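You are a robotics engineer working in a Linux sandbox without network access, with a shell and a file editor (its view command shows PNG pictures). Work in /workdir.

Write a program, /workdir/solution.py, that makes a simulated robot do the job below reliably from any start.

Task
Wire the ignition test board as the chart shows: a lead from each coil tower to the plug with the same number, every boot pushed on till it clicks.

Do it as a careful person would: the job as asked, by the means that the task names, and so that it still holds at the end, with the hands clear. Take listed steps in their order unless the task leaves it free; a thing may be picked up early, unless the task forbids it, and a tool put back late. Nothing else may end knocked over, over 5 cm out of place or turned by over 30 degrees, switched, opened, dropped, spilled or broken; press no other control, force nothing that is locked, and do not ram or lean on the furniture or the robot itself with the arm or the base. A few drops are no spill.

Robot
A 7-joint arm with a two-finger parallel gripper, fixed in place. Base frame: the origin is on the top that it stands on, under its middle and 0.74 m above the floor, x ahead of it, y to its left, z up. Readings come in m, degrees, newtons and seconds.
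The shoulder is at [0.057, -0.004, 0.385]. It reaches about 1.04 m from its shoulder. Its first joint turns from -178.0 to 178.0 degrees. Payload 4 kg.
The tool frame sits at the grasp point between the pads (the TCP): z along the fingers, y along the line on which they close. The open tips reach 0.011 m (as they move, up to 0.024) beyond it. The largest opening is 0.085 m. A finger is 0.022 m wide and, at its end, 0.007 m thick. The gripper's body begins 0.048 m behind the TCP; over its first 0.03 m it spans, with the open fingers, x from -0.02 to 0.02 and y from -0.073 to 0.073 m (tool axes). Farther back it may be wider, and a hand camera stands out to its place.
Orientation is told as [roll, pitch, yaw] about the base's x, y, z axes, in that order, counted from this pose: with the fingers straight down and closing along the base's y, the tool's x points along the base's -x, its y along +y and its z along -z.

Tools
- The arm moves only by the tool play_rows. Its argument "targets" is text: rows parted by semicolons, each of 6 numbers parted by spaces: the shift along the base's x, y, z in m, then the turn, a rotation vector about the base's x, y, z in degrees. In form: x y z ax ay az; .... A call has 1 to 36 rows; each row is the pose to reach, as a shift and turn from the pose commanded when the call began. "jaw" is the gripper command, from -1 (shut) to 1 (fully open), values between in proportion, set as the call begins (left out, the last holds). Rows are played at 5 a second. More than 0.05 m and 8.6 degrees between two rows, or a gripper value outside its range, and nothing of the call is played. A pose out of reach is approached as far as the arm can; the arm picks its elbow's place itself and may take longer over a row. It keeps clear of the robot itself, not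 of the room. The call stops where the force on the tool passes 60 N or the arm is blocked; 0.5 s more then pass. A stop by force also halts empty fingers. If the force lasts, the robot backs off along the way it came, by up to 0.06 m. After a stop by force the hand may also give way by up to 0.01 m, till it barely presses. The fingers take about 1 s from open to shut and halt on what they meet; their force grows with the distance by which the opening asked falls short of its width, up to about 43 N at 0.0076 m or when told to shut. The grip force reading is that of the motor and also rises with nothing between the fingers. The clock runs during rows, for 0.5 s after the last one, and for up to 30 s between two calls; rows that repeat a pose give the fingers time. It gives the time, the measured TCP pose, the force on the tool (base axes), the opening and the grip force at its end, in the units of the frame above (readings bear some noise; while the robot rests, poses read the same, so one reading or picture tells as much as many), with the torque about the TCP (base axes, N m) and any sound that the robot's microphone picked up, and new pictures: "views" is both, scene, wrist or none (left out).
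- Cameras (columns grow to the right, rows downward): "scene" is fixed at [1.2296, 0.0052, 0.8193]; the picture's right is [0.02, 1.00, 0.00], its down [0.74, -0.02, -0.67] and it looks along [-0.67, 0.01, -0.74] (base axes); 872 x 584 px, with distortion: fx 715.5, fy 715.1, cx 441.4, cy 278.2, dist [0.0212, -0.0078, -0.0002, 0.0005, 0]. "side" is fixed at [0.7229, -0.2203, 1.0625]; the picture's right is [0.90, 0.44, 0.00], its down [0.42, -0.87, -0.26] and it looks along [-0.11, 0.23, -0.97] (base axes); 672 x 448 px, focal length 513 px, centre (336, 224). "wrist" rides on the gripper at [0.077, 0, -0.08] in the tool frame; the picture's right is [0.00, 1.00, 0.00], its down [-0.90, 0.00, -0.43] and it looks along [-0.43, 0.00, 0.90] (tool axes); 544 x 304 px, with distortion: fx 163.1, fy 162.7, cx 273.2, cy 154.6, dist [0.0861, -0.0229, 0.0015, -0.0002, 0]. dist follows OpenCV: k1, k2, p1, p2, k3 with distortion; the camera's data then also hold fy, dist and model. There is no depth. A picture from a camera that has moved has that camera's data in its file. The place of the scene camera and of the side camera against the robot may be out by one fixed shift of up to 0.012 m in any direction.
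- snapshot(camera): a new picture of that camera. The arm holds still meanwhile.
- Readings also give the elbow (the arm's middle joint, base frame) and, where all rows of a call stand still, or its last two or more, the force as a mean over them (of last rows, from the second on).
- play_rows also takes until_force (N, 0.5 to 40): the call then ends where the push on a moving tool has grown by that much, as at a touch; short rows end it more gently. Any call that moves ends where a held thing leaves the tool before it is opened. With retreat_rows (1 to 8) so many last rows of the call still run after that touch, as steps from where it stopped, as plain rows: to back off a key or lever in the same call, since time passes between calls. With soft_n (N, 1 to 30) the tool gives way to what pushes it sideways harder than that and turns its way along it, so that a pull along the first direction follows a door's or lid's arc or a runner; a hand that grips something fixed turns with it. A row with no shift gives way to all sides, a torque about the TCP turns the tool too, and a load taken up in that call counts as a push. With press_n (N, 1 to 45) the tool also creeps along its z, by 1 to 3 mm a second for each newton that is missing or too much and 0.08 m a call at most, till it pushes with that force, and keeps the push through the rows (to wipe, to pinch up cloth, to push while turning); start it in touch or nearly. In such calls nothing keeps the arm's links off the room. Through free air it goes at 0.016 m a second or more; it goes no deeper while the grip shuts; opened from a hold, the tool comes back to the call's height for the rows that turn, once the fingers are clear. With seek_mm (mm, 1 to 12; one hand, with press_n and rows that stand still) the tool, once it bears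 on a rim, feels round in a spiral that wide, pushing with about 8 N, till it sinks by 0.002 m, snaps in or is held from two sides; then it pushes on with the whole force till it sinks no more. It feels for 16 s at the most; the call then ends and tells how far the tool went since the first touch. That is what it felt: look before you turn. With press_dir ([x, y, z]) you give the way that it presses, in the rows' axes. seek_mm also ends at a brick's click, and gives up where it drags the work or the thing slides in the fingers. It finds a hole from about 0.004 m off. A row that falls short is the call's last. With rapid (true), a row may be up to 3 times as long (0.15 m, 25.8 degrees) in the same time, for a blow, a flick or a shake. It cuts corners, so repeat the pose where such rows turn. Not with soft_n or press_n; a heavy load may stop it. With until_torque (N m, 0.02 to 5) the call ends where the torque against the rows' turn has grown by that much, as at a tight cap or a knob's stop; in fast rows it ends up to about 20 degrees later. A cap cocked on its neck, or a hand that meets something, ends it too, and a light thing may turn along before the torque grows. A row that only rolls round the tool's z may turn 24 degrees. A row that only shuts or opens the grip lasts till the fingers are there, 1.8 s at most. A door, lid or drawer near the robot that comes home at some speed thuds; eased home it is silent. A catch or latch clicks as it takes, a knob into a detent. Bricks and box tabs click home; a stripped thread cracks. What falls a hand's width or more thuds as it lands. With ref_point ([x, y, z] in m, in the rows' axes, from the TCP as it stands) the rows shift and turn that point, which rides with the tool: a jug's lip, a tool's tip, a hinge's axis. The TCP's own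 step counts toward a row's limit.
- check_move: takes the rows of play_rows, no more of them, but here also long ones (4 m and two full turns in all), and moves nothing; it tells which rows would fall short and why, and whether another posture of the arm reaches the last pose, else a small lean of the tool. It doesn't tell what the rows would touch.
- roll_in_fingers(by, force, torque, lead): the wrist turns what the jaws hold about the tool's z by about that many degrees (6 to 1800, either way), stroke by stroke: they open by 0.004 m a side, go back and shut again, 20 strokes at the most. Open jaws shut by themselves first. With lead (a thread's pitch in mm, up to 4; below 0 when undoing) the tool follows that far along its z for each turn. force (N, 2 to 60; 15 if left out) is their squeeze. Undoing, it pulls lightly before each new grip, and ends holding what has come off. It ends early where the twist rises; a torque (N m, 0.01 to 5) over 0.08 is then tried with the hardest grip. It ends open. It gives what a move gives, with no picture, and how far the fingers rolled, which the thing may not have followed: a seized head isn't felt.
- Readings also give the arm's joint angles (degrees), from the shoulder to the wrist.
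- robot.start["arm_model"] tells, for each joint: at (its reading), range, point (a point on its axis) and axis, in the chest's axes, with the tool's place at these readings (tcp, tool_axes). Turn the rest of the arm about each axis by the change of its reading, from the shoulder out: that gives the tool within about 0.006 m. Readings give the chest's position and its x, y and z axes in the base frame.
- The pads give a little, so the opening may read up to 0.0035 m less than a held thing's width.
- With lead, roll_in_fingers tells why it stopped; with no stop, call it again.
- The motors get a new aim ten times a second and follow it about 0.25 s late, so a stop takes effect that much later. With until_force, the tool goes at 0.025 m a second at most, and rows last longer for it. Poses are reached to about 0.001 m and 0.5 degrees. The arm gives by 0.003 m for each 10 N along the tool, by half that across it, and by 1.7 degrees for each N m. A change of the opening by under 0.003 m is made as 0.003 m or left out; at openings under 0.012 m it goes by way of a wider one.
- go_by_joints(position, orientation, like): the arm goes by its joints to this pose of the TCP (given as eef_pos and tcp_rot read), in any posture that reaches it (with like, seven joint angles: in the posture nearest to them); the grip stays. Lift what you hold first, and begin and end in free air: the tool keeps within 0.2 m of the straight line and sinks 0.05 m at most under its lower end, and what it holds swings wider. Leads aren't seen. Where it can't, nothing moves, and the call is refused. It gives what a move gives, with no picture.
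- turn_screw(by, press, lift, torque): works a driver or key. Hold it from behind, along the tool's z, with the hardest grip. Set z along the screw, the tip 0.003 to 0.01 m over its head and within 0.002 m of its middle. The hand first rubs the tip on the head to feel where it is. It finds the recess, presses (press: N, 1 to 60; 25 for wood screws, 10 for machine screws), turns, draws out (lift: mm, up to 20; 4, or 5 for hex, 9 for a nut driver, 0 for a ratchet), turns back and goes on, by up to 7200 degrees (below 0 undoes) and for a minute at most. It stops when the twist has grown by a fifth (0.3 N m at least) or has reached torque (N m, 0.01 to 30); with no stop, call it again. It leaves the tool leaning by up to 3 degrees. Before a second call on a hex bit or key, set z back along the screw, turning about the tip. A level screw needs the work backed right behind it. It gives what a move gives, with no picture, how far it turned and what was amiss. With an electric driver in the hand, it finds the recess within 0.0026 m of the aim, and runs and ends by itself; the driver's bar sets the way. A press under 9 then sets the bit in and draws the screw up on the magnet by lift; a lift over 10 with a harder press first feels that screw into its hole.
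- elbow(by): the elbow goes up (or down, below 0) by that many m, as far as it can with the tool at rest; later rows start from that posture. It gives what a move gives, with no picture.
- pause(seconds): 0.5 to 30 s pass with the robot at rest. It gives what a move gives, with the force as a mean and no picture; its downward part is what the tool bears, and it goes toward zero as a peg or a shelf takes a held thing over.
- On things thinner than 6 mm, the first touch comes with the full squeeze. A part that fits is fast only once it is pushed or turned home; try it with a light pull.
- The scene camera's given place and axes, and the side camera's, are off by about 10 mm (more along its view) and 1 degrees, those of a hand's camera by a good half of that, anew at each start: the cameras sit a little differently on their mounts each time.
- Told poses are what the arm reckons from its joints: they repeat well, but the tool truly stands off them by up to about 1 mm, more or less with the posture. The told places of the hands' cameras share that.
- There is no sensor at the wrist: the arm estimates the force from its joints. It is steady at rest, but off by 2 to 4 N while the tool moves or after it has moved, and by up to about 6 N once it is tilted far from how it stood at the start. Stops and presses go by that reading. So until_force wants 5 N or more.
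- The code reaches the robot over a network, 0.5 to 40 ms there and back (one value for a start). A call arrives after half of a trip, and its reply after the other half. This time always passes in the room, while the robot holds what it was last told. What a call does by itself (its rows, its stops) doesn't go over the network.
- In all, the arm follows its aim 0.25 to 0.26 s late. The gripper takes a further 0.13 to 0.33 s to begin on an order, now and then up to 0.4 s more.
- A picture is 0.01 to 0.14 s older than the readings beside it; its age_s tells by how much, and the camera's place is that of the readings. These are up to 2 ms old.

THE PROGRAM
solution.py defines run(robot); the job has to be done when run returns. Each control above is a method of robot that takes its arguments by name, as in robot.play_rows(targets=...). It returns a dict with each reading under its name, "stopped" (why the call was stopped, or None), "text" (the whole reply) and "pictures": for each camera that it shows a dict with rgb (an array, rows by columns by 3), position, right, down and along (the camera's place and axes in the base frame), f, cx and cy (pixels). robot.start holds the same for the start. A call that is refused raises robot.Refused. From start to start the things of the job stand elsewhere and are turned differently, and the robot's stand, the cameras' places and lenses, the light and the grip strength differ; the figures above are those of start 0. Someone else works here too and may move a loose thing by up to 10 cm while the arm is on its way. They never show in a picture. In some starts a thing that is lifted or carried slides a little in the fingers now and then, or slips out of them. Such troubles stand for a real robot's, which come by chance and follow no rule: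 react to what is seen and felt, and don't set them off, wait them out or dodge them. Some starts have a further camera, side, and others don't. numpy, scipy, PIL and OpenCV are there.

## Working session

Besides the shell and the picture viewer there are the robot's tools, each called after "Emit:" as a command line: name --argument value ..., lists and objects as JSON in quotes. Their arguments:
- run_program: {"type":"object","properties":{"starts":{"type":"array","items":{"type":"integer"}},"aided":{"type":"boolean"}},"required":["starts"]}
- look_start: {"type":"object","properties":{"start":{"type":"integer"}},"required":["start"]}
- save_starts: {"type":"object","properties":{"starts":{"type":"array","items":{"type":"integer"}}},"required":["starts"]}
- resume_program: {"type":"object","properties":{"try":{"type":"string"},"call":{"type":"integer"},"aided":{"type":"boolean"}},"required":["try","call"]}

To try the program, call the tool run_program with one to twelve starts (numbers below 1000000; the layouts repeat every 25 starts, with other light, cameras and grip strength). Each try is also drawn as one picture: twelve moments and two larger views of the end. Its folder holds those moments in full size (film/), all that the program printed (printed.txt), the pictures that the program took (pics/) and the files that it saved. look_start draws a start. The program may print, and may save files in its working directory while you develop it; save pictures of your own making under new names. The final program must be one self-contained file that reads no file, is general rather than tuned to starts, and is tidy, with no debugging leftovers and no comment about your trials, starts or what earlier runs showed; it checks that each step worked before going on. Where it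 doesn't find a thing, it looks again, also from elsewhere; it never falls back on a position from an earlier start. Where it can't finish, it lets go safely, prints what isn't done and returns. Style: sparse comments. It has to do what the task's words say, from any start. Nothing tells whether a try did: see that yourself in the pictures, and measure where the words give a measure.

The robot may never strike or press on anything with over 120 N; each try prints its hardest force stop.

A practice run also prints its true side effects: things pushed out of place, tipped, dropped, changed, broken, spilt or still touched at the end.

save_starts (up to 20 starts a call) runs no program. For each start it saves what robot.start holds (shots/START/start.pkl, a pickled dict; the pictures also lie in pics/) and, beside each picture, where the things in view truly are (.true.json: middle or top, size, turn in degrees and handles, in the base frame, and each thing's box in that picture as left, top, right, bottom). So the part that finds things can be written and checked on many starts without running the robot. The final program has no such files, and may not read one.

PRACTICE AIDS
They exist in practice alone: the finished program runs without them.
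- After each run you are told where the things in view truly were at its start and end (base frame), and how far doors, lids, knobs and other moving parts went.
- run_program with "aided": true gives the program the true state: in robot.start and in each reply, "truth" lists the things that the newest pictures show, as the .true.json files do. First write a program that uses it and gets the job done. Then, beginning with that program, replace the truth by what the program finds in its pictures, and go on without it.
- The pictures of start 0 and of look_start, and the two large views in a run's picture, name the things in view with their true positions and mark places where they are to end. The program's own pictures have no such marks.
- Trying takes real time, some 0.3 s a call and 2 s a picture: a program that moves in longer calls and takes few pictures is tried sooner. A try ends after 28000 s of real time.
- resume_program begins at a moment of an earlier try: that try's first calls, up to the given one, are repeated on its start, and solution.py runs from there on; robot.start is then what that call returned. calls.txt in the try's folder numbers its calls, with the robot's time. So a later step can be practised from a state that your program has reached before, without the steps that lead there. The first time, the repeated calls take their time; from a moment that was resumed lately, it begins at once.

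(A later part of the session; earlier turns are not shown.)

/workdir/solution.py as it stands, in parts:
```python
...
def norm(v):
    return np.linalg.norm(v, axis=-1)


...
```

```bash
cd /workdir && cat src/7_job.py
```

```text
OVER_BOARD = (-0.17, 0.17, -0.17, 0.08, 0.33)
NEAR_BOARD = (-0.27, 0.27, -0.27, 0.18, 0.4)
AROUND_COIL = [(0.22, 0.08), (0.2, -0.12), (0, 0.1), (0, -0.17), (-0.16, -0.02)]
HELD_WIDTH = {"grey": (0.012, 0.025), "black": (0.01, 0.022), "cable": (0.0012, 0.009)}
SAFE_TUG = 7.0


class Job:
    def __init__(self, robot):
        self.arm = Arm(robot)
        self.kin = self.arm.kin
        self.random = np.random.default_rng(1)
        self.world = self.error = None
        self.seats = {}
        self.setbacks = self.moves = self.jolts = 0
        # After letting go: the force limits for the next few trips, and the way by which the hand came in.
        self.tugs, self.way_out = [], None

    def noise(self):
        """A random cost that makes each new attempt differ from the last."""
        return self.random.random() * min(0.6 * self.setbacks, 2.5)

    def travel(self, goals):
        """Takes the empty hand to the first of some postures that has an easy way, else to the easiest."""
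        arm, best = self.arm, (np.inf, None)
        for goal in goals:
            best = cheapest([best, free_way(self.world, arm, goal)])
            if best[0] < 1.5:
                break
        guard = {"until_force": self.tugs[0]} if self.tugs else {}
        if best[1] is not None and arm.run(self.world, best[1], 0.045, 8.0, **guard):
            self.tugs, self.way_out = self.tugs[1:], None
            return True
        if guard or best[1] is None:
            self.get_free()
        return False

    def get_free(self):
        """Gets a cramped or caught hand out: the way it came in, or else by a short move in some other direction."""
        arm, way, self.way_out = self.arm, self.way_out, None
        guard = {"until_force": self.tugs[0] if self.tugs else 12}
        if way is None:
            way = nearby_way(self.world, arm, self.random)
            self.tugs = [min(1.08 * tug, 30) for tug in self.tugs]
        else:
            arm.move(self.kin.forward(way[0])[0] + 0.01 * UP, None, 0.005, **guard)
        if way is not None:
            arm.follow(self.world, np.vstack([arm.q, way[1:]]), **guard)

    def pictures(self, centre, radius, distance, facing=UP, rolled=0.0, keep_out=None):
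        """Yields hand camera pictures of a patch of the bench, each from another side."""
        arm, patch, earlier = self.arm, (centre, radius, distance, facing), []
        for _ in range(14):
            goals = viewpoints(self.world, arm, self.random, patch, earlier, rolled, keep_out)
            if self.travel(itertools.islice(goals, 0, 16, 4)):
                if arm.opening < FULL_OPENING - 0.004:
                    arm.set_opening(FULL_OPENING)
                earlier.append(View(arm.snapshot("wrist")))
                yield earlier[-1].picture

    def sights(self, count, *patch, **options):
        pictures = itertools.islice(self.pictures(*patch, **options), count)
        return [Sight(p, self.error, self.world.board) for p in pictures]

    def look(self, count, *patch, **options):
        sights = self.sights(count, *patch, **options)
        if len(sights) < 3:
            return
        seated = self.world.seated
        for key, boot in list(seated.items()) if self.arm.jolts > self.jolts else ():
            if boot.looks_off(sights) and boot.looks_off(self.sights(5, boot.middle, 0.03, 0.2)):
                del seated[key]
        self.world.update(sights)

    def survey(self, *sides):
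        """Looks over the robot's side of the board (1), the board itself (0) or its far side (-1)."""
        board, near = self.world.board, self.world.near
        for side in sides:
            if side:
                self.look(6, board.to_base([0, -0.07, 0]) + 0.32 * side * near, 0.16, 0.27)
            else:
                self.look(6, board.to_base([0, -0.05, 0.13]), 0.15, 0.27, keep_out=OVER_BOARD)
                self.jolts = self.arm.jolts

    def look_closer(self, boot, count, *patch):
        """The same boot after a closer look; None where it is no longer there."""
        self.look(count, *patch)
        same = [b for b in self.world.loose if b.kind == boot.kind and norm(b.middle - boot.middle) < 0.02]
        return same[0] if same else None

    def rough_boards(self):
        """Yields where the board seems to be, looking for it from several places."""
        arm, under = self.arm, self.arm.position * [1, 1, 0]
        for share, height in ((1, 0.37), (0.75, 0.5), (1, 0.56)):
            arm.move(share * under + height * UP, jaw=1.0)
            yield from filter(None, (find_board(View(arm.snapshot(camera))) for camera in ("scene", "wrist")))

    def measure_board(self):
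        """Finds the board's place and the hand camera's error; returns the pictures that it took."""
        for rough in self.rough_boards():
            self.world, pictures = World(rough, self.kin.shoulder), []
            for picture in self.pictures(rough.to_base([0.03, -0.03, 0.05]), 0.11, 0.21, UP, 2.5):
                pictures.append(picture)
                result = len(pictures) >= 6 and calibrate(pictures, rough)
                if result:
                    self.error, self.world.board = result
                    return pictures
        raise Unfinished("no lead is wired, as the board was not found")

    def read_board(self, pictures):
        """Reads the numbers of the towers and plugs, from more pictures where these leave a doubt."""
        board = self.world.board
        for _ in range(4):
            views = [View(p, self.error) for p in pictures]
            towers, tower_margin = read_numbers(views, board, TOWERS * [1.97, 1, 0] + [0, 0.001, 0.05], True)
            plugs, plug_margin = read_numbers(views, board, PLUGS * [1, 0, 0] + [0, -0.1415, 0.03], False)
            if min(tower_margin, plug_margin) > 0.5:
                break
            pictures += itertools.islice(self.pictures(board.to_base([0, -0.06, 0.04]), 0.1, 0.16), 3)
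        else:
            raise Unfinished("no lead is wired, as the numbers on the board could not be read")
        for kind, numbers, tips in (("grey", towers, TOWERS), ("black", plugs, PLUGS)):
            for number, tip in zip(numbers, tips):
                self.seats[kind, number] = board.to_base(tip) - SEAT_DEPTH[kind] * UP

    def measure_chart(self):
        board, sights = self.world.board, []
        for picture in self.pictures(board.to_base([0, 0.15, 0.1]), 0.14, 0.32, board.R @ unit([0, -1, 1.2])):
            sights.append(Sight(picture, self.error, board))
            chart, quality = find_chart(sights[-3:], board) if len(sights) > 1 else (None, 0)
            if quality > 0.55 - 0.02 * len(sights):
                self.world.chart = chart
                return

    def holds(self, kind):
        return HELD_WIDTH[kind][0] < self.arm.opening < HELD_WIDTH[kind][1]

    def take(self, grasp, kind, boot):
        """Grasps a boot or its cable, unless it has been moved."""
        arm, position, R = self.arm, grasp.position, grasp.R
        arm.set_opening(grasp.opening)
        if not self.travel([grasp.approach]):
            return False
        sights = 6 * [Sight(arm.snapshot("wrist"), self.error, self.world.board, arm.opening)]
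        if kind != "cable" and boot.shown(sights) > 3 and boot.evidence(sights) < 0.3:
            return False
        arm.move(position - 0.02 * R[:, 2], R, 0.015)
        arm.move(position + (0.0015 if kind == "cable" else 0) * R[:, 2], R, 0.005, until_force=12)
        arm.set_opening(0)
        if self.holds(kind):
            return True
        self.let_go(grasp.opening)
        return False

    def carry(self, plan, kind, boot, tug):
        """Takes a boot or its cable along a planned way; what doesn't get there, or tugs too hard, is put back."""
        arm, grasp = self.arm, plan.grasp
        guard = {"until_force": tug} if tug else {}
        if not self.take(grasp, kind, boot):
            return False
        self.world = self.world.lifted(boot)
        if (arm.move(grasp.position + LIFT * UP, grasp.R, 0.015, **guard) and self.holds(kind)
                and arm.run(self.world, plan.way, **guard) and self.holds(kind)):
            return True
        self.put_back(grasp, kind)
        return False

    def put_back(self, grasp, kind):
        arm = self.arm
        if self.holds(kind):
            there = norm(arm.position - grasp.position) < LIFT + 0.03
            arm.move(grasp.position + 0.003 * UP if there else arm.position * [1, 1, 0], None, 0.005, until_force=10)
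        self.let_go(grasp.opening)

    def let_go(self, opening, way_in=None):
        """Opens the fingers and draws them back; a hand that is caught goes out the way it came in."""
        arm = self.arm
        arm.move(arm.position, arm.R)
        arm.set_opening(opening)
        start, R = arm.position, arm.R
        self.tugs = [SAFE_TUG]
        if way_in is not None:
            way = np.vstack([arm.q, way_in[::-1]])
            self.way_out = way[np.logical_and.accumulate(norm(self.kin.forward(way)[0] - start) < 0.25)]
        legs = [(position, R) for position in retreat(self.world, self.kin, arm.q, start, R, opening)]
        arm.play(*straight([arm.aim, *legs], 0.005), until_force=SAFE_TUG)
        if arm.stopped and way_in is not None:
            self.get_free()

    def push_on(self, grip, seat, yaw):
        """Feels for the socket and pushes the boot on, righting it where it jams; True once it has clicked."""
        arm, clicks, depth = self.arm, self.arm.clicks, SEAT_DEPTH[grip.kind]
        position, R = grip.upright(seat, yaw)
        held, forward, lean = seat + grip.lever * UP, level(R[:, 2]), 0.0
        for _ in range(2):
            # The hand gives way under the push, so it starts a little steeper.
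            start, leaned = steeper(*steeper(position, R, lean, held), 2.5, seat)
            start = start + (depth + 0.006) * UP
            arm.move(start + 0.02 * UP, leaned, 0.015)
            if not self.holds(grip.kind):
                break
            arm.move(start, leaned, 0.005, until_force=12)
            arm.stand(3, press_n=26, press_dir=[0, 0, -1], seek_mm=7)
            # A boot that has turned in the fingers is on its socket, but not where it was reckoned to be.
            mouth = arm.position + arm.R @ grip.mouth
            lean = np.clip(-0.75 * np.degrees((mouth - seat) @ forward / grip.lever), -14, 14)
            entered = -0.004 < (mouth - seat)[2] < depth - 0.002
            for extra in (0, 5, -5) if entered else ():
                if arm.clicks == clicks:
                    home, leaned = steeper(*steeper(position, R, lean, held), extra, seat)
                    arm.move(home * [1, 1, 0] + arm.position[2] * UP, leaned, 0.002, 2.0)
                    arm.move(home - 0.012 * UP, leaned, 0.003, until_force=25)
            if arm.clicks > clicks:
                return True
            arm.move(arm.position * [1, 1, 0] + (start[2] + 0.02) * UP, None, 0.005)
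            if not entered:
                break
        return False

    def fit(self, boot, key, plan, anchor):
        """Takes a boot to its tower or plug and pushes it on."""
        seat, choice = self.seats[key], plan.choice
        done = self.carry(plan, boot.kind, boot, None if anchor is None else 2 * SAFE_TUG)
        if done and not self.push_on(choice.grip, seat, choice.yaw):
            self.arm.follow(self.world, plan.way[::-1])
            self.put_back(plan.grasp, boot.kind)
            done = False
        if not done:
            self.survey(1, 0)
            return False
        self.world.seated[key] = Boot(boot.kind, seat, -UP)
        self.let_go(2 * boot.radius + 0.012, plan.way)
        other_end = anchor
        if anchor is None:
            other_end = plan.spot
            self.tugs += 5 * [SAFE_TUG + 3]
        self.world.expect_arch(self.world.seated[key].tail, other_end)
        self.look(6, (seat + other_end) / 2 * [1, 1, 0] + 0.13 * UP, 0.15, 0.27, keep_out=OVER_BOARD)
        return True

    def lay(self, plan, boot):
        """Moves a lead by its cable."""
        tug = SAFE_TUG + 1 if boot in self.world.seated.values() else None
        laid = plan is not NO_PLAN and self.carry(plan, "cable", boot, tug)
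        if laid:
            self.moves += 1
            self.let_go(0.025)
        return laid

    def fetch(self, boots, curl):
        """Lays one of these leads on the robot's side, curling the given way."""
        world = self.world
        boot = min(boots, key=lambda b: 3 * world.covered(b) + 3 * (b not in world.partner) + (b.kind == "black")
                   + 3 * norm(b.middle - world.board.origin) + self.noise())
        side = -1 if world.is_far(boot) else 1
        boot = self.look_closer(boot, 5, world.lines[boot].mean(0), 0.12, 0.19)
        plan = plan_fetch(self.world, self.kin, boot, curl, self.noise) if boot else NO_PLAN
        if plan.cost > 12 + 4 * self.moves + 2 * self.setbacks:
            dragged = boot is not None and self.lay(plan_drag(self.world, self.kin, boot, self.noise), boot)
            self.survey(side)
            return dragged
        if not self.lay(plan, boot):
            self.survey(side)
            return False
        self.look(6, plan.spot, 0.15, 0.26)
        if not any(b.kind == "grey" and norm(b.middle - plan.spot) < 0.25 for b in self.world.loose):
            self.survey(1)
        return True

    def start_lead(self, number):
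        """Fits the grey boot of the lead that lies best, or else lays a lead where and how it is needed."""
        world, seat = self.world, self.seats["grey", number]
        near = [b for b in world.loose if not world.is_far(b)]
        ideal, curl = best_curl(world, self.kin, seat)
        if not near:
            self.survey(*((-1,) if self.setbacks < 2 else (1, 0, -1)))
            return bool(self.world.loose) and self.fetch(self.world.loose, curl)
        options = [(choice.cost + 3 * world.covered(boot), boot) for boot in near if boot.kind == "grey"
                   for choice in fitting_choices(world, self.kin, boot, seat, None, self.noise)[:1]]
        cost, boot = cheapest(options, (np.inf, None))
        bearable = ideal + 5 + 3 * (len(near) > 2) + 3 * self.moves + self.setbacks
        if cost < bearable:
            boot = self.look_closer(boot, 4, boot.middle, 0.06, 0.17)
            if boot is None:
                self.survey(1)
                return False
            plan = plan_fitting(self.world, self.kin, boot, seat, None, self.noise)
            if plan.cost < bearable + 5:
                return self.fit(boot, ("grey", number), plan, None)
        near = [b for b in self.world.loose if not world.is_far(b)]
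        return bool(near) and self.fetch(near, curl)

    def free_end(self, fixed):
        """The loose boot that belongs to a fitted one."""
        world = self.world
        if world.partner.get(fixed) in world.loose:
            return world.partner[fixed]
        spare = [b for b in world.loose if b.kind != fixed.kind and b not in world.partner
                 and norm(b.tail - fixed.tail) < TETHER and world.lines[b][:, 2].max() > 0.1]
        return spare[0] if len(spare) == 1 else None

    def find_free_end(self, fixed):
        """Looks closely at that boot; where it is missing, under the end of the cable and then round the coil."""
        world, boot = self.world, self.free_end(fixed)
        if boot:
            self.look(4, boot.middle, 0.06, 0.17)
        around = [world.board.origin + x * world.near + y * world.back for x, y in AROUND_COIL]
        for attempt in range(len(around) + 1):
            if fixed not in world.seated.values():
                return None
            if self.free_end(fixed):
                break
            end = world.lines[fixed][-1] * [1, 1, 0]
            around.sort(key=lambda spot: norm(spot - end))
            self.look(6, (around.pop(0) if attempt else end) + 0.06 * UP, 0.12, 0.22)
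        return self.free_end(fixed)

    def finish_lead(self, fixed, key):
        """Fits the other boot of a half fitted lead, or first moves it to where that is easier."""
        boot = self.find_free_end(fixed)
        if fixed not in self.world.seated.values():
            return False
        plan = plan_fitting(self.world, self.kin, boot, self.seats[key], fixed.tail, self.noise) if boot else NO_PLAN
        cost = plan.cost - 3 * self.moves - 2 * self.setbacks
        shift = plan_shift(self.world, self.kin, fixed, self.noise) if cost > 5.5 else NO_PLAN
        if cost < min(shift.cost + 2.5, 12):
            return self.fit(boot, key, plan, fixed.tail)
        shifted = self.lay(shift, fixed)
        self.survey(0, 1)
        return shifted

    def open_numbers(self):
        """The leads still to do, by their plugs from the far side on; the most hemmed in tower is not left to last."""
        near, back = self.world.near, self.world.back
        order = sorted(DIGITS, key=lambda n: self.seats["black", n] @ near)
        if order[-1] == max(DIGITS, key=lambda n: self.seats["grey", n] @ (near - back)):
            order[-2:] = order[:-3:-1]
        return [n for n in order if any((kind, n) not in self.world.seated for kind in OTHER)]

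    def next_step(self):
        seated, numbers = self.world.seated, self.open_numbers()
        begun = [(kind, n) for kind, n in seated if n in numbers]
        if not begun:
            return self.start_lead(numbers[0])
        kind, number = begun[self.setbacks // 2 % len(begun)]
        return self.finish_lead(seated[kind, number], (OTHER[kind], number))

    def withdraw(self):
        """Takes the hand well clear of the board."""
        patch = self.world.board.to_base([0, -0.05, 0.13]), 0.1, 0.4, UP
        self.tugs = [SAFE_TUG]
        for _ in range(3):
            goals = viewpoints(self.world, self.arm, self.random, patch, [], 0, NEAR_BOARD)
            if self.travel(itertools.islice(goals, 0, 16, 4)):
                break

    def wire(self):
        self.read_board(self.measure_board())
        self.measure_chart()
        self.survey(1)
        for _ in range(45):
            count = len(self.world.seated)
            self.setbacks += not self.next_step()
            if len(self.world.seated) > count:
                self.setbacks = self.moves = 0
            if self.arm.jolts > self.jolts and self.world.seated:
                self.survey(0)
            if not self.open_numbers() or self.setbacks + self.moves > 10:
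                break
        self.withdraw()
        if self.open_numbers():
            raise Unfinished(f"leads {sorted(self.open_numbers())} are not wired")


def run(robot):
    job = Job(robot)
    try:
        job.wire()
        print("All four leads are on and have clicked.")
    except Unfinished as reason:
        print(f"Not done: {reason}.")
```

Emit:
run_program --starts '[20,21,22,23,24,204,209,211,213,217,218,226]' --aided false

```text
start 20: the program ran to its end; ended at 1659 s after 767 calls; force stops 0; side effects: none; picture: runs/035_start20/film.png
truly, at the start (base frame, m): ignition lead middle [0.663, -0.407, 0.005]; long plug boot middle [0.608, -0.547, 0.009], turned 147.0 degrees; short coil boot middle [0.565, -0.503, 0.011], turned 147.0 degrees; ignition lead middle [0.611, -0.267, 0.016]; long plug boot middle [0.57, -0.411, 0.009], turned 153.0 degrees; short coil boot middle [0.524, -0.373, 0.011], turned 155.0 degrees; ignition lead middle [0.346, 0.03, 0.005]; long plug boot middle [0.25, -0.086, 0.009], turned 129.0 degrees; short coil boot middle [0.223, -0.031, 0.011], turned 129.0 degrees; ignition lead middle [0.262, 0.172, 0.005]; long plug boot middle [0.172, 0.051, 0.009], turned 132.0 degrees; short coil boot middle [0.142, 0.104, 0.011], turned 132.0 degrees; wiring chart middle [0.205, -0.342, 0.133], turned 147.0 degrees
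truly, at the end (base frame, m): ignition lead middle [0.415, -0.147, 0.213]; long plug boot middle [0.429, -0.059, 0.084], turned -6.0 degrees; short coil boot middle [0.419, -0.175, 0.084], turned -8.0 degrees; ignition lead middle [0.42, -0.182, 0.213]; long plug boot middle [0.479, -0.108, 0.084], turned -7.0 degrees; short coil boot middle [0.421, -0.258, 0.084], turned -8.0 degrees; ignition lead middle [0.469, -0.202, 0.214]; long plug boot middle [0.577, -0.207, 0.084], turned -102.0 degrees; short coil boot middle [0.378, -0.216, 0.084], turned -96.0 degrees; ignition lead middle [0.522, -0.197, 0.213]; long plug boot middle [0.528, -0.158, 0.084], turned 5.0 degrees; short coil boot middle [0.461, -0.218, 0.084], turned 15.0 degrees; wiring chart middle [0.205, -0.342, 0.133], turned 147.0 degrees
All four leads are on and have clicked.

start 21: the program ran to its end; ended at 1319 s after 575 calls; force stops 0; side effects: none; picture: runs/035_start21/film.png
truly, at the start (base frame, m): ignition lead middle [0.273, -0.043, 0.011]; long plug boot middle [0.143, 0.035, 0.009], turned 47.0 degrees; short coil boot middle [0.194, 0.069, 0.011], turned 47.0 degrees; ignition lead middle [0.418, -0.156, 0.005]; long plug boot middle [0.313, -0.048, 0.009], turned 32.0 degrees; short coil boot middle [0.371, -0.027, 0.011], turned 32.0 degrees; ignition lead middle [0.76, 0.341, 0.005]; long plug boot middle [0.64, 0.432, 0.009], turned 41.0 degrees; short coil boot middle [0.694, 0.462, 0.011], turned 41.0 degrees; ignition lead middle [0.757, 0.469, 0.005]; long plug boot middle [0.653, 0.583, 0.009], turned 20.0 degrees; short coil boot middle [0.714, 0.591, 0.011], turned 20.0 degrees
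truly, at the end (base frame, m): ignition lead middle [0.596, 0.216, 0.218]; long plug boot middle [0.648, 0.207, 0.084], turned 122.0 degrees; short coil boot middle [0.532, 0.218, 0.084], turned 24.0 degrees; ignition lead middle [0.515, 0.169, 0.199]; long plug boot middle [0.599, 0.158, 0.084], turned -48.0 degrees; short coil boot middle [0.449, 0.216, 0.084], turned 0.0 degrees; ignition lead middle [0.507, 0.138, 0.22]; long plug boot middle [0.549, 0.109, 0.084], turned 6.0 degrees; short coil boot middle [0.489, 0.176, 0.084], turned 42.0 degrees; ignition lead middle [0.509, 0.161, 0.213]; long plug boot middle [0.5, 0.059, 0.084], turned -5.0 degrees; short coil boot middle [0.491, 0.258, 0.084], turned -8.0 degrees; wiring chart middle [0.346, 0.354, 0.133], turned 53.0 degrees
All four leads are on and have clicked.

start 22: the program ran to its end; ended at 1315 s after 559 calls; force stops 0; side effects: none; picture: runs/035_start22/film.png
truly, at the start (base frame, m): ignition lead middle [0.725, -0.421, 0.005]; long plug boot middle [0.616, -0.497, 0.009], turned 134.0 degrees; short coil boot middle [0.584, -0.444, 0.011], turned 134.0 degrees; ignition lead middle [0.819, -0.252, 0.005]; long plug boot middle [0.728, -0.372, 0.009], turned 131.0 degrees; short coil boot middle [0.698, -0.318, 0.011], turned 131.0 degrees; ignition lead middle [0.476, 0.074, 0.005]; long plug boot middle [0.384, -0.046, 0.009], turned 131.0 degrees; short coil boot middle [0.355, 0.008, 0.011], turned 131.0 degrees; ignition lead middle [0.3, 0.005, 0.005]; long plug boot middle [0.158, -0.045, 0.009], turned 98.0 degrees; short coil boot middle [0.163, 0.016, 0.011], turned 98.0 degrees
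truly, at the end (base frame, m): ignition lead middle [0.504, -0.18, 0.215]; long plug boot middle [0.549, -0.108, 0.084], turned -19.0 degrees; short coil boot middle [0.491, -0.258, 0.084], turned 19.0 degrees; ignition lead middle [0.501, -0.14, 0.213]; long plug boot middle [0.5, -0.059, 0.084], turned 25.0 degrees; short coil boot middle [0.489, -0.175, 0.084], turned -24.0 degrees; ignition lead middle [0.548, -0.227, 0.194]; long plug boot middle [0.648, -0.207, 0.084], turned 53.0 degrees; short coil boot middle [0.449, -0.216, 0.084], turned -8.0 degrees; ignition lead middle [0.554, -0.196, 0.217]; long plug boot middle [0.599, -0.158, 0.084], turned 6.0 degrees; short coil boot middle [0.532, -0.218, 0.084], turned -24.0 degrees
All four leads are on and have clicked.

start 23: the program ran to its end; ended at 1626 s after 745 calls; force stops 0; side effects: none; picture: runs/035_start23/film.png
truly, at the start (base frame, m): ignition lead middle [0.732, -0.365, 0.005]; long plug boot middle [0.64, -0.485, 0.009], turned 131.0 degrees; short coil boot middle [0.611, -0.43, 0.011], turned 131.0 degrees; ignition lead middle [0.753, -0.215, 0.005]; long plug boot middle [0.627, -0.298, 0.009], turned 112.0 degrees; short coil boot middle [0.617, -0.237, 0.011], turned 112.0 degrees; ignition lead middle [0.365, 0.249, 0.005]; long plug boot middle [0.291, 0.118, 0.009], turned 139.0 degrees; short coil boot middle [0.254, 0.168, 0.011], turned 139.0 degrees; ignition lead middle [0.253, 0.268, 0.005]; long plug boot middle [0.172, 0.14, 0.009], turned 136.0 degrees; short coil boot middle [0.138, 0.192, 0.011], turned 136.0 degrees
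truly, at the end (base frame, m): ignition lead middle [0.369, -0.015, 0.221]; long plug boot middle [0.394, 0.048, 0.084], turned -46.0 degrees; short coil boot middle [0.383, -0.069, 0.084], turned -41.0 degrees; ignition lead middle [0.431, -0.082, 0.218]; long plug boot middle [0.443, -0.002, 0.084], turned -76.0 degrees; short coil boot middle [0.385, -0.152, 0.084], turned 7.0 degrees; ignition lead middle [0.436, -0.082, 0.216]; long plug boot middle [0.542, -0.101, 0.084], turned 163.0 degrees; short coil boot middle [0.343, -0.11, 0.084], turned -168.0 degrees; ignition lead middle [0.44, -0.074, 0.215]; long plug boot middle [0.493, -0.052, 0.084], turned -7.0 degrees; short coil boot middle [0.426, -0.112, 0.084], turned 7.0 degrees
All four leads are on and have clicked.

start 24: the program ran to its end; ended at 1927 s after 833 calls; force stops 0; side effects: none; picture: runs/035_start24/film.png
truly, at the start (base frame, m): ignition lead middle [0.722, -0.389, 0.007]; long plug boot middle [0.69, -0.541, 0.011], turned 158.0 degrees; short coil boot middle [0.633, -0.492, 0.011], turned 153.0 degrees; ignition lead middle [0.672, -0.399, 0.011]; long plug boot middle [0.536, -0.47, 0.009], turned 102.0 degrees; short coil boot middle [0.531, -0.389, 0.012], turned 99.0 degrees; ignition lead middle [0.445, 0.039, 0.005]; long plug boot middle [0.318, -0.048, 0.009], turned 103.0 degrees; short coil boot middle [0.318, 0.013, 0.011], turned 103.0 degrees; ignition lead middle [0.427, 0.188, 0.005]; long plug boot middle [0.297, 0.111, 0.009], turned 109.0 degrees; short coil boot middle [0.291, 0.172, 0.011], turned 109.0 degrees; wiring chart middle [0.263, -0.299, 0.133], turned 132.0 degrees
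truly, at the end (base frame, m): ignition lead middle [0.482, -0.133, 0.217]; long plug boot middle [0.5, -0.059, 0.084], turned 41.0 degrees; short coil boot middle [0.489, -0.175, 0.084], turned -24.0 degrees; ignition lead middle [0.544, -0.165, 0.16]; long plug boot middle [0.549, -0.108, 0.084], turned 137.0 degrees; short coil boot middle [0.491, -0.258, 0.085], turned 1.0 degrees; ignition lead middle [0.555, -0.215, 0.217]; long plug boot middle [0.599, -0.158, 0.084], turned -20.0 degrees; short coil boot middle [0.532, -0.218, 0.084], turned -37.0 degrees; ignition lead middle [0.548, -0.223, 0.199]; long plug boot middle [0.648, -0.207, 0.084], turned 15.0 degrees; short coil boot middle [0.45, -0.216, 0.084], turned -84.0 degrees
All four leads are on and have clicked.

start 204: the program ran to its end; ended at 1318 s after 597 calls; force stops 0; side effects: none; picture: runs/035_start204/film.png
truly, at the start (base frame, m): ignition lead middle [0.329, -0.307, 0.005]; long plug boot middle [0.214, -0.209, 0.009], turned 38.0 degrees; short coil boot middle [0.269, -0.182, 0.011], turned 38.0 degrees; ignition lead middle [0.445, -0.223, 0.005]; long plug boot middle [0.323, -0.133, 0.009], turned 42.0 degrees; short coil boot middle [0.377, -0.103, 0.011], turned 42.0 degrees; ignition lead middle [0.804, 0.275, 0.005]; long plug boot middle [0.655, 0.299, 0.009], turned 69.0 degrees; short coil boot middle [0.689, 0.35, 0.011], turned 69.0 degrees; ignition lead middle [0.688, 0.37, 0.01]; long plug boot middle [0.602, 0.488, 0.009], turned 22.0 degrees; short coil boot middle [0.662, 0.498, 0.011], turned 23.0 degrees
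truly, at the end (base frame, m): ignition lead middle [0.584, 0.132, 0.211]; long plug boot middle [0.648, 0.137, 0.084], turned 17.0 degrees; short coil boot middle [0.532, 0.147, 0.084], turned -1.0 degrees; ignition lead middle [0.519, 0.113, 0.204]; long plug boot middle [0.599, 0.087, 0.084], turned -89.0 degrees; short coil boot middle [0.449, 0.145, 0.084], turned -35.0 degrees; ignition lead middle [0.493, 0.09, 0.213]; long plug boot middle [0.5, -0.012, 0.084], turned -20.0 degrees; short coil boot middle [0.491, 0.187, 0.084], turned 11.0 degrees; ignition lead middle [0.49, 0.084, 0.208]; long plug boot middle [0.549, 0.038, 0.084], turned -12.0 degrees; short coil boot middle [0.489, 0.105, 0.084], turned 22.0 degrees
All four leads are on and have clicked.

start 209: the program ran to its end; ended at 1568 s after 726 calls; force stops 0; side effects: none; picture: runs/035_start209/film.png
truly, at the start (base frame, m): ignition lead middle [0.371, -0.196, 0.007]; long plug boot middle [0.271, -0.085, 0.009], turned 31.0 degrees; short coil boot middle [0.314, -0.073, 0.012], turned 37.0 degrees; ignition lead middle [0.331, -0.088, 0.005]; long plug boot middle [0.23, 0.023, 0.009], turned 30.0 degrees; short coil boot middle [0.289, 0.044, 0.011], turned 32.0 degrees; ignition lead middle [0.71, 0.324, 0.005]; long plug boot middle [0.566, 0.369, 0.009], turned 61.0 degrees; short coil boot middle [0.607, 0.415, 0.011], turned 61.0 degrees; ignition lead middle [0.655, 0.429, 0.005]; long plug boot middle [0.516, 0.493, 0.009], turned 27.0 degrees; short coil boot middle [0.576, 0.508, 0.011], turned 27.0 degrees
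truly, at the end (base frame, m): ignition lead middle [0.532, 0.214, 0.218]; long plug boot middle [0.578, 0.207, 0.084], turned 115.0 degrees; short coil boot middle [0.461, 0.218, 0.085], turned 2.0 degrees; ignition lead middle [0.447, 0.183, 0.204]; long plug boot middle [0.528, 0.158, 0.084], turned -44.0 degrees; short coil boot middle [0.378, 0.216, 0.084], turned -9.0 degrees; ignition lead middle [0.435, 0.137, 0.22]; long plug boot middle [0.479, 0.109, 0.084], turned 34.0 degrees; short coil boot middle [0.419, 0.176, 0.084], turned 42.0 degrees; ignition lead middle [0.398, 0.183, 0.197]; long plug boot middle [0.429, 0.059, 0.084], turned 63.0 degrees; short coil boot middle [0.42, 0.258, 0.084], turned 138.0 degrees; wiring chart middle [0.293, 0.334, 0.133], turned 44.0 degrees
All four leads are on and have clicked.

start 211: the program ran to its end; ended at 1277 s after 587 calls; force stops 0; side effects: none; picture: runs/035_start211/film.png
truly, at the start (base frame, m): ignition lead middle [0.296, 0.023, 0.005]; long plug boot middle [0.151, 0.067, 0.009], turned 62.0 degrees; short coil boot middle [0.192, 0.113, 0.011], turned 62.0 degrees; ignition lead middle [0.46, 0.099, 0.005]; long plug boot middle [0.317, 0.148, 0.009], turned 60.0 degrees; short coil boot middle [0.359, 0.193, 0.011], turned 60.0 degrees; ignition lead middle [0.408, 0.711, 0.005]; long plug boot middle [0.263, 0.668, 0.009], turned 95.0 degrees; short coil boot middle [0.272, 0.729, 0.011], turned 95.0 degrees; ignition lead middle [0.327, 0.787, 0.005]; long plug boot middle [0.179, 0.745, 0.009], turned 88.0 degrees; short coil boot middle [0.194, 0.805, 0.011], turned 88.0 degrees; wiring chart middle [0.03, 0.483, 0.133], turned 94.0 degrees
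truly, at the end (base frame, m): ignition lead middle [0.319, 0.522, 0.217]; long plug boot middle [0.362, 0.555, 0.084], turned 139.0 degrees; short coil boot middle [0.272, 0.48, 0.084], turned 60.0 degrees; ignition lead middle [0.291, 0.477, 0.199]; long plug boot middle [0.362, 0.485, 0.084], turned -54.0 degrees; short coil boot middle [0.215, 0.42, 0.084], turned -83.0 degrees; ignition lead middle [0.301, 0.453, 0.21]; long plug boot middle [0.362, 0.415, 0.084], turned 115.0 degrees; short coil boot middle [0.272, 0.42, 0.084], turned 90.0 degrees; ignition lead middle [0.294, 0.425, 0.214]; long plug boot middle [0.362, 0.345, 0.084], turned 58.0 degrees; short coil boot middle [0.215, 0.48, 0.084], turned 52.0 degrees
All four leads are on and have clicked.

start 213: the program ran to its end; ended at 1803 s after 832 calls; force stops 0; side effects: none; picture: runs/035_start213/film.png
truly, at the start (base frame, m): ignition lead middle [0.24, -0.304, 0.005]; long plug boot middle [0.168, -0.171, 0.009], turned 17.0 degrees; short coil boot middle [0.229, -0.166, 0.011], turned 17.0 degrees; ignition lead middle [0.39, -0.143, 0.005]; long plug boot middle [0.272, -0.049, 0.009], turned 40.0 degrees; short coil boot middle [0.326, -0.021, 0.011], turned 40.0 degrees; ignition lead middle [0.809, 0.249, 0.005]; long plug boot middle [0.674, 0.317, 0.009], turned 52.0 degrees; short coil boot middle [0.722, 0.355, 0.011], turned 52.0 degrees; ignition lead middle [0.746, 0.348, 0.011]; long plug boot middle [0.677, 0.479, 0.009], turned 19.0 degrees; short coil boot middle [0.738, 0.486, 0.011], turned 19.0 degrees; wiring chart middle [0.254, 0.238, 0.133], turned 64.0 degrees
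truly, at the end (base frame, m): ignition lead middle [0.51, 0.087, 0.192]; long plug boot middle [0.598, 0.087, 0.084], turned -44.0 degrees; short coil boot middle [0.449, 0.145, 0.084], turned -1.0 degrees; ignition lead middle [0.593, 0.141, 0.215]; long plug boot middle [0.648, 0.137, 0.084], turned 74.0 degrees; short coil boot middle [0.532, 0.147, 0.084], turned 12.0 degrees; ignition lead middle [0.459, 0.082, 0.179]; long plug boot middle [0.5, -0.012, 0.084], turned -155.0 degrees; short coil boot middle [0.491, 0.187, 0.084], turned -16.0 degrees; ignition lead middle [0.503, 0.065, 0.187]; long plug boot middle [0.549, 0.038, 0.084], turned -18.0 degrees; short coil boot middle [0.489, 0.105, 0.084], turned 24.0 degrees; wiring chart middle [0.254, 0.239, 0.133], turned 64.0 degrees
All four leads are on and have clicked.

start 217: the program ran to its end; ended at 1320 s after 604 calls; force stops 0; side effects: none; picture: runs/035_start217/film.png
truly, at the start (base frame, m): ignition lead middle [0.27, -0.279, 0.005]; long plug boot middle [0.177, -0.16, 0.009], turned 26.0 degrees; short coil boot middle [0.236, -0.146, 0.011], turned 26.0 degrees; ignition lead middle [0.387, -0.102, 0.005]; long plug boot middle [0.272, -0.004, 0.009], turned 38.0 degrees; short coil boot middle [0.328, 0.022, 0.011], turned 38.0 degrees; ignition lead middle [0.693, 0.236, 0.005]; long plug boot middle [0.584, 0.346, 0.009], turned 14.0 degrees; short coil boot middle [0.646, 0.348, 0.011], turned 14.0 degrees; ignition lead middle [0.811, 0.36, 0.005]; long plug boot middle [0.703, 0.465, 0.009], turned 34.0 degrees; short coil boot middle [0.76, 0.488, 0.011], turned 34.0 degrees
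truly, at the end (base frame, m): ignition lead middle [0.523, 0.108, 0.199]; long plug boot middle [0.599, 0.087, 0.084], turned -53.0 degrees; short coil boot middle [0.449, 0.145, 0.084], turned 13.0 degrees; ignition lead middle [0.587, 0.136, 0.213]; long plug boot middle [0.648, 0.137, 0.084], turned 35.0 degrees; short coil boot middle [0.532, 0.147, 0.084], turned 11.0 degrees; ignition lead middle [0.534, 0.099, 0.215]; long plug boot middle [0.55, 0.037, 0.084], turned 8.0 degrees; short coil boot middle [0.489, 0.104, 0.085], turned 42.0 degrees; ignition lead middle [0.49, 0.09, 0.214]; long plug boot middle [0.5, -0.012, 0.084], turned -17.0 degrees; short coil boot middle [0.491, 0.187, 0.084], turned 10.0 degrees
All four leads are on and have clicked.

start 218: the program ran to its end; ended at 1436 s after 642 calls; force stops 0; side effects: none; picture: runs/035_start218/film.png
truly, at the start (base frame, m): ignition lead middle [0.399, -0.145, 0.005]; long plug boot middle [0.261, -0.085, 0.009], turned 55.0 degrees; short coil boot middle [0.309, -0.039, 0.012], turned 53.0 degrees; ignition lead middle [0.296, -0.015, 0.005]; long plug boot middle [0.192, 0.095, 0.009], turned 32.0 degrees; short coil boot middle [0.25, 0.115, 0.011], turned 32.0 degrees; ignition lead middle [0.657, 0.273, 0.005]; long plug boot middle [0.548, 0.383, 0.009], turned 16.0 degrees; short coil boot middle [0.609, 0.387, 0.011], turned 16.0 degrees; ignition lead middle [0.626, 0.327, 0.011]; long plug boot middle [0.575, 0.469, 0.009], turned 9.0 degrees; short coil boot middle [0.636, 0.464, 0.011], turned 9.0 degrees
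truly, at the end (base frame, m): ignition lead middle [0.528, 0.223, 0.218]; long plug boot middle [0.578, 0.207, 0.084], turned 117.0 degrees; short coil boot middle [0.461, 0.218, 0.084], turned 34.0 degrees; ignition lead middle [0.488, 0.232, 0.178]; long plug boot middle [0.528, 0.158, 0.084], turned -6.0 degrees; short coil boot middle [0.378, 0.216, 0.084], turned 24.0 degrees; ignition lead middle [0.461, 0.175, 0.206]; long plug boot middle [0.429, 0.059, 0.084], turned 87.0 degrees; short coil boot middle [0.421, 0.258, 0.084], turned 33.0 degrees; ignition lead middle [0.503, 0.194, 0.162]; long plug boot middle [0.479, 0.108, 0.084], turned -101.0 degrees; short coil boot middle [0.419, 0.175, 0.084], turned 17.0 degrees; wiring chart middle [0.271, 0.449, 0.133], turned 49.0 degrees
All four leads are on and have clicked.

start 226: the program ran to its end; ended at 1834 s after 846 calls; force stops 0; side effects: none; picture: runs/035_start226/film.png
truly, at the start (base frame, m): ignition lead middle [0.808, -0.329, 0.005]; long plug boot middle [0.742, -0.464, 0.009], turned 143.0 degrees; short coil boot middle [0.707, -0.421, 0.011], turned 144.0 degrees; ignition lead middle [0.781, -0.294, 0.01]; long plug boot middle [0.635, -0.341, 0.01], turned 99.0 degrees; short coil boot middle [0.644, -0.265, 0.011], turned 89.0 degrees; ignition lead middle [0.336, 0.088, 0.007]; long plug boot middle [0.235, -0.027, 0.009], turned 129.0 degrees; short coil boot middle [0.22, 0.024, 0.012], turned 133.0 degrees; ignition lead middle [0.284, 0.143, 0.007]; long plug boot middle [0.156, 0.06, 0.009], turned 112.0 degrees; short coil boot middle [0.15, 0.121, 0.011], turned 112.0 degrees; wiring chart middle [0.268, -0.316, 0.133], turned 137.0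 degrees
truly, at the end (base frame, m): ignition lead middle [0.41, -0.058, 0.218]; long plug boot middle [0.429, 0.012, 0.084], turned 17.0 degrees; short coil boot middle [0.419, -0.105, 0.084], turned -7.0 degrees; ignition lead middle [0.452, -0.123, 0.213]; long plug boot middle [0.479, -0.038, 0.084], turned 13.0 degrees; short coil boot middle [0.421, -0.187, 0.084], turned 11.0 degrees; ignition lead middle [0.46, -0.114, 0.203]; long plug boot middle [0.577, -0.136, 0.084], turned -19.0 degrees; short coil boot middle [0.378, -0.145, 0.084], turned -96.0 degrees; ignition lead middle [0.47, -0.098, 0.219]; long plug boot middle [0.528, -0.087, 0.084], turned -78.0 degrees; short coil boot middle [0.461, -0.147, 0.084], turned -117.0 degrees
All four leads are on and have clicked.
```

```bash
cd /workdir && cp solution.py bak/solution_035.py && ls runs/035_start24 && cat runs/035_start24/printed.txt && cat > dev/check035.py <<'EOF'
import numpy as np
E = {
20: [((.429,-.059),(.419,-.175)),((.479,-.108),(.421,-.258)),((.577,-.207),(.378,-.216)),((.528,-.158),(.461,-.218))],
21: [((.648,.207),(.532,.218)),((.599,.158),(.449,.216)),((.549,.109),(.489,.176)),((.5,.059),(.491,.258))],
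22: [((.549,-.108),(.491,-.258)),((.5,-.059),(.489,-.175)),((.648,-.207),(.449,-.216)),((.599,-.158),(.532,-.218))],
23: [((.394,.048),(.383,-.069)),((.443,-.002),(.385,-.152)),((.542,-.101),(.343,-.11)),((.493,-.052),(.426,-.112))],
24: [((.5,-.059),(.489,-.175)),((.549,-.108),(.491,-.258)),((.599,-.158),(.532,-.218)),((.648,-.207),(.45,-.216))],
204: [((.648,.137),(.532,.147)),((.599,.087),(.449,.145)),((.5,-.012),(.491,.187)),((.549,.038),(.489,.105))],
209: [((.578,.207),(.461,.218)),((.528,.158),(.378,.216)),((.479,.109),(.419,.176)),((.429,.059),(.42,.258))],
211: [((.362,.555),(.272,.48)),((.362,.485),(.215,.42)),((.362,.415),(.272,.42)),((.362,.345),(.215,.48))],
213: [((.598,.087),(.449,.145)),((.648,.137),(.532,.147)),((.5,-.012),(.491,.187)),((.549,.038),(.489,.105))],
217: [((.599,.087),(.449,.145)),((.648,.137),(.532,.147)),((.55,.037),(.489,.104)),((.5,-.012),(.491,.187))],
218: [((.578,.207),(.461,.218)),((.528,.158),(.378,.216)),((.429,.059),(.421,.258)),((.479,.108),(.419,.175))],
226: [((.429,.012),(.419,-.105)),((.479,-.038),(.421,-.187)),((.577,-.136),(.378,-.145)),((.528,-.087),(.461,-.147))],
}
T = {3:(-.03,.0285),1:(.03,.0285),2:(-.03,-.0285),4:(.03,-.0285)}
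P = {1:(-.105,-.1186),2:(-.035,-.1186),3:(.035,-.1186),4:(.105,-.1186)}
for s, leads in E.items():
    a = np.array(leads); p, t = a[:,0], a[:,1]
    o = t.mean(0); ey = o - p.mean(0); ey /= np.linalg.norm(ey); ex = np.array([ey[1], -ey[0]])
    B = np.array([ex, ey]); out = []; worst = 0
    for pi, ti in zip((p-o)@B.T, (t-o)@B.T):
        n = min(T, key=lambda k: np.linalg.norm(ti-T[k])); m = min(P, key=lambda k: np.linalg.norm(pi-P[k]))
        worst = max(worst, np.linalg.norm(ti-T[n]), np.linalg.norm(pi-P[m])); out.append((n, m))
    print(s, sorted(out), "worst off %.1f mm" % (1e3*worst), "OK" if sorted(out)==[(i,i) for i in (1,2,3,4)] else "WRONG")
EOF
python3 dev/check035.py
```

```text
calls.txt
film
film.png
pics
printed.txt
solution.py
All four leads are on and have clicked.
20 [(1, 1), (2, 2), (3, 3), (4, 4)] worst off 0.9 mm OK
21 [(1, 1), (2, 2), (3, 3), (4, 4)] worst off 0.7 mm OK
22 [(1, 1), (2, 2), (3, 3), (4, 4)] worst off 0.4 mm OK
23 [(1, 1), (2, 2), (3, 3), (4, 4)] worst off 0.7 mm OK
24 [(1, 1), (2, 2), (3, 3), (4, 4)] worst off 0.9 mm OK
204 [(1, 1), (2, 2), (3, 3), (4, 4)] worst off 0.7 mm OK
209 [(1, 1), (2, 2), (3, 3), (4, 4)] worst off 0.7 mm OK
211 [(1, 1), (2, 2), (3, 3), (4, 4)] worst off 0.1 mm OK
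213 [(1, 1), (2, 2), (3, 3), (4, 4)] worst off 0.9 mm OK
217 [(1, 1), (2, 2), (3, 3), (4, 4)] worst off 0.6 mm OK
218 [(1, 1), (2, 2), (3, 3), (4, 4)] worst off 0.5 mm OK
226 [(1, 1), (2, 2), (3, 3), (4, 4)] worst off 0.9 mm OK
```

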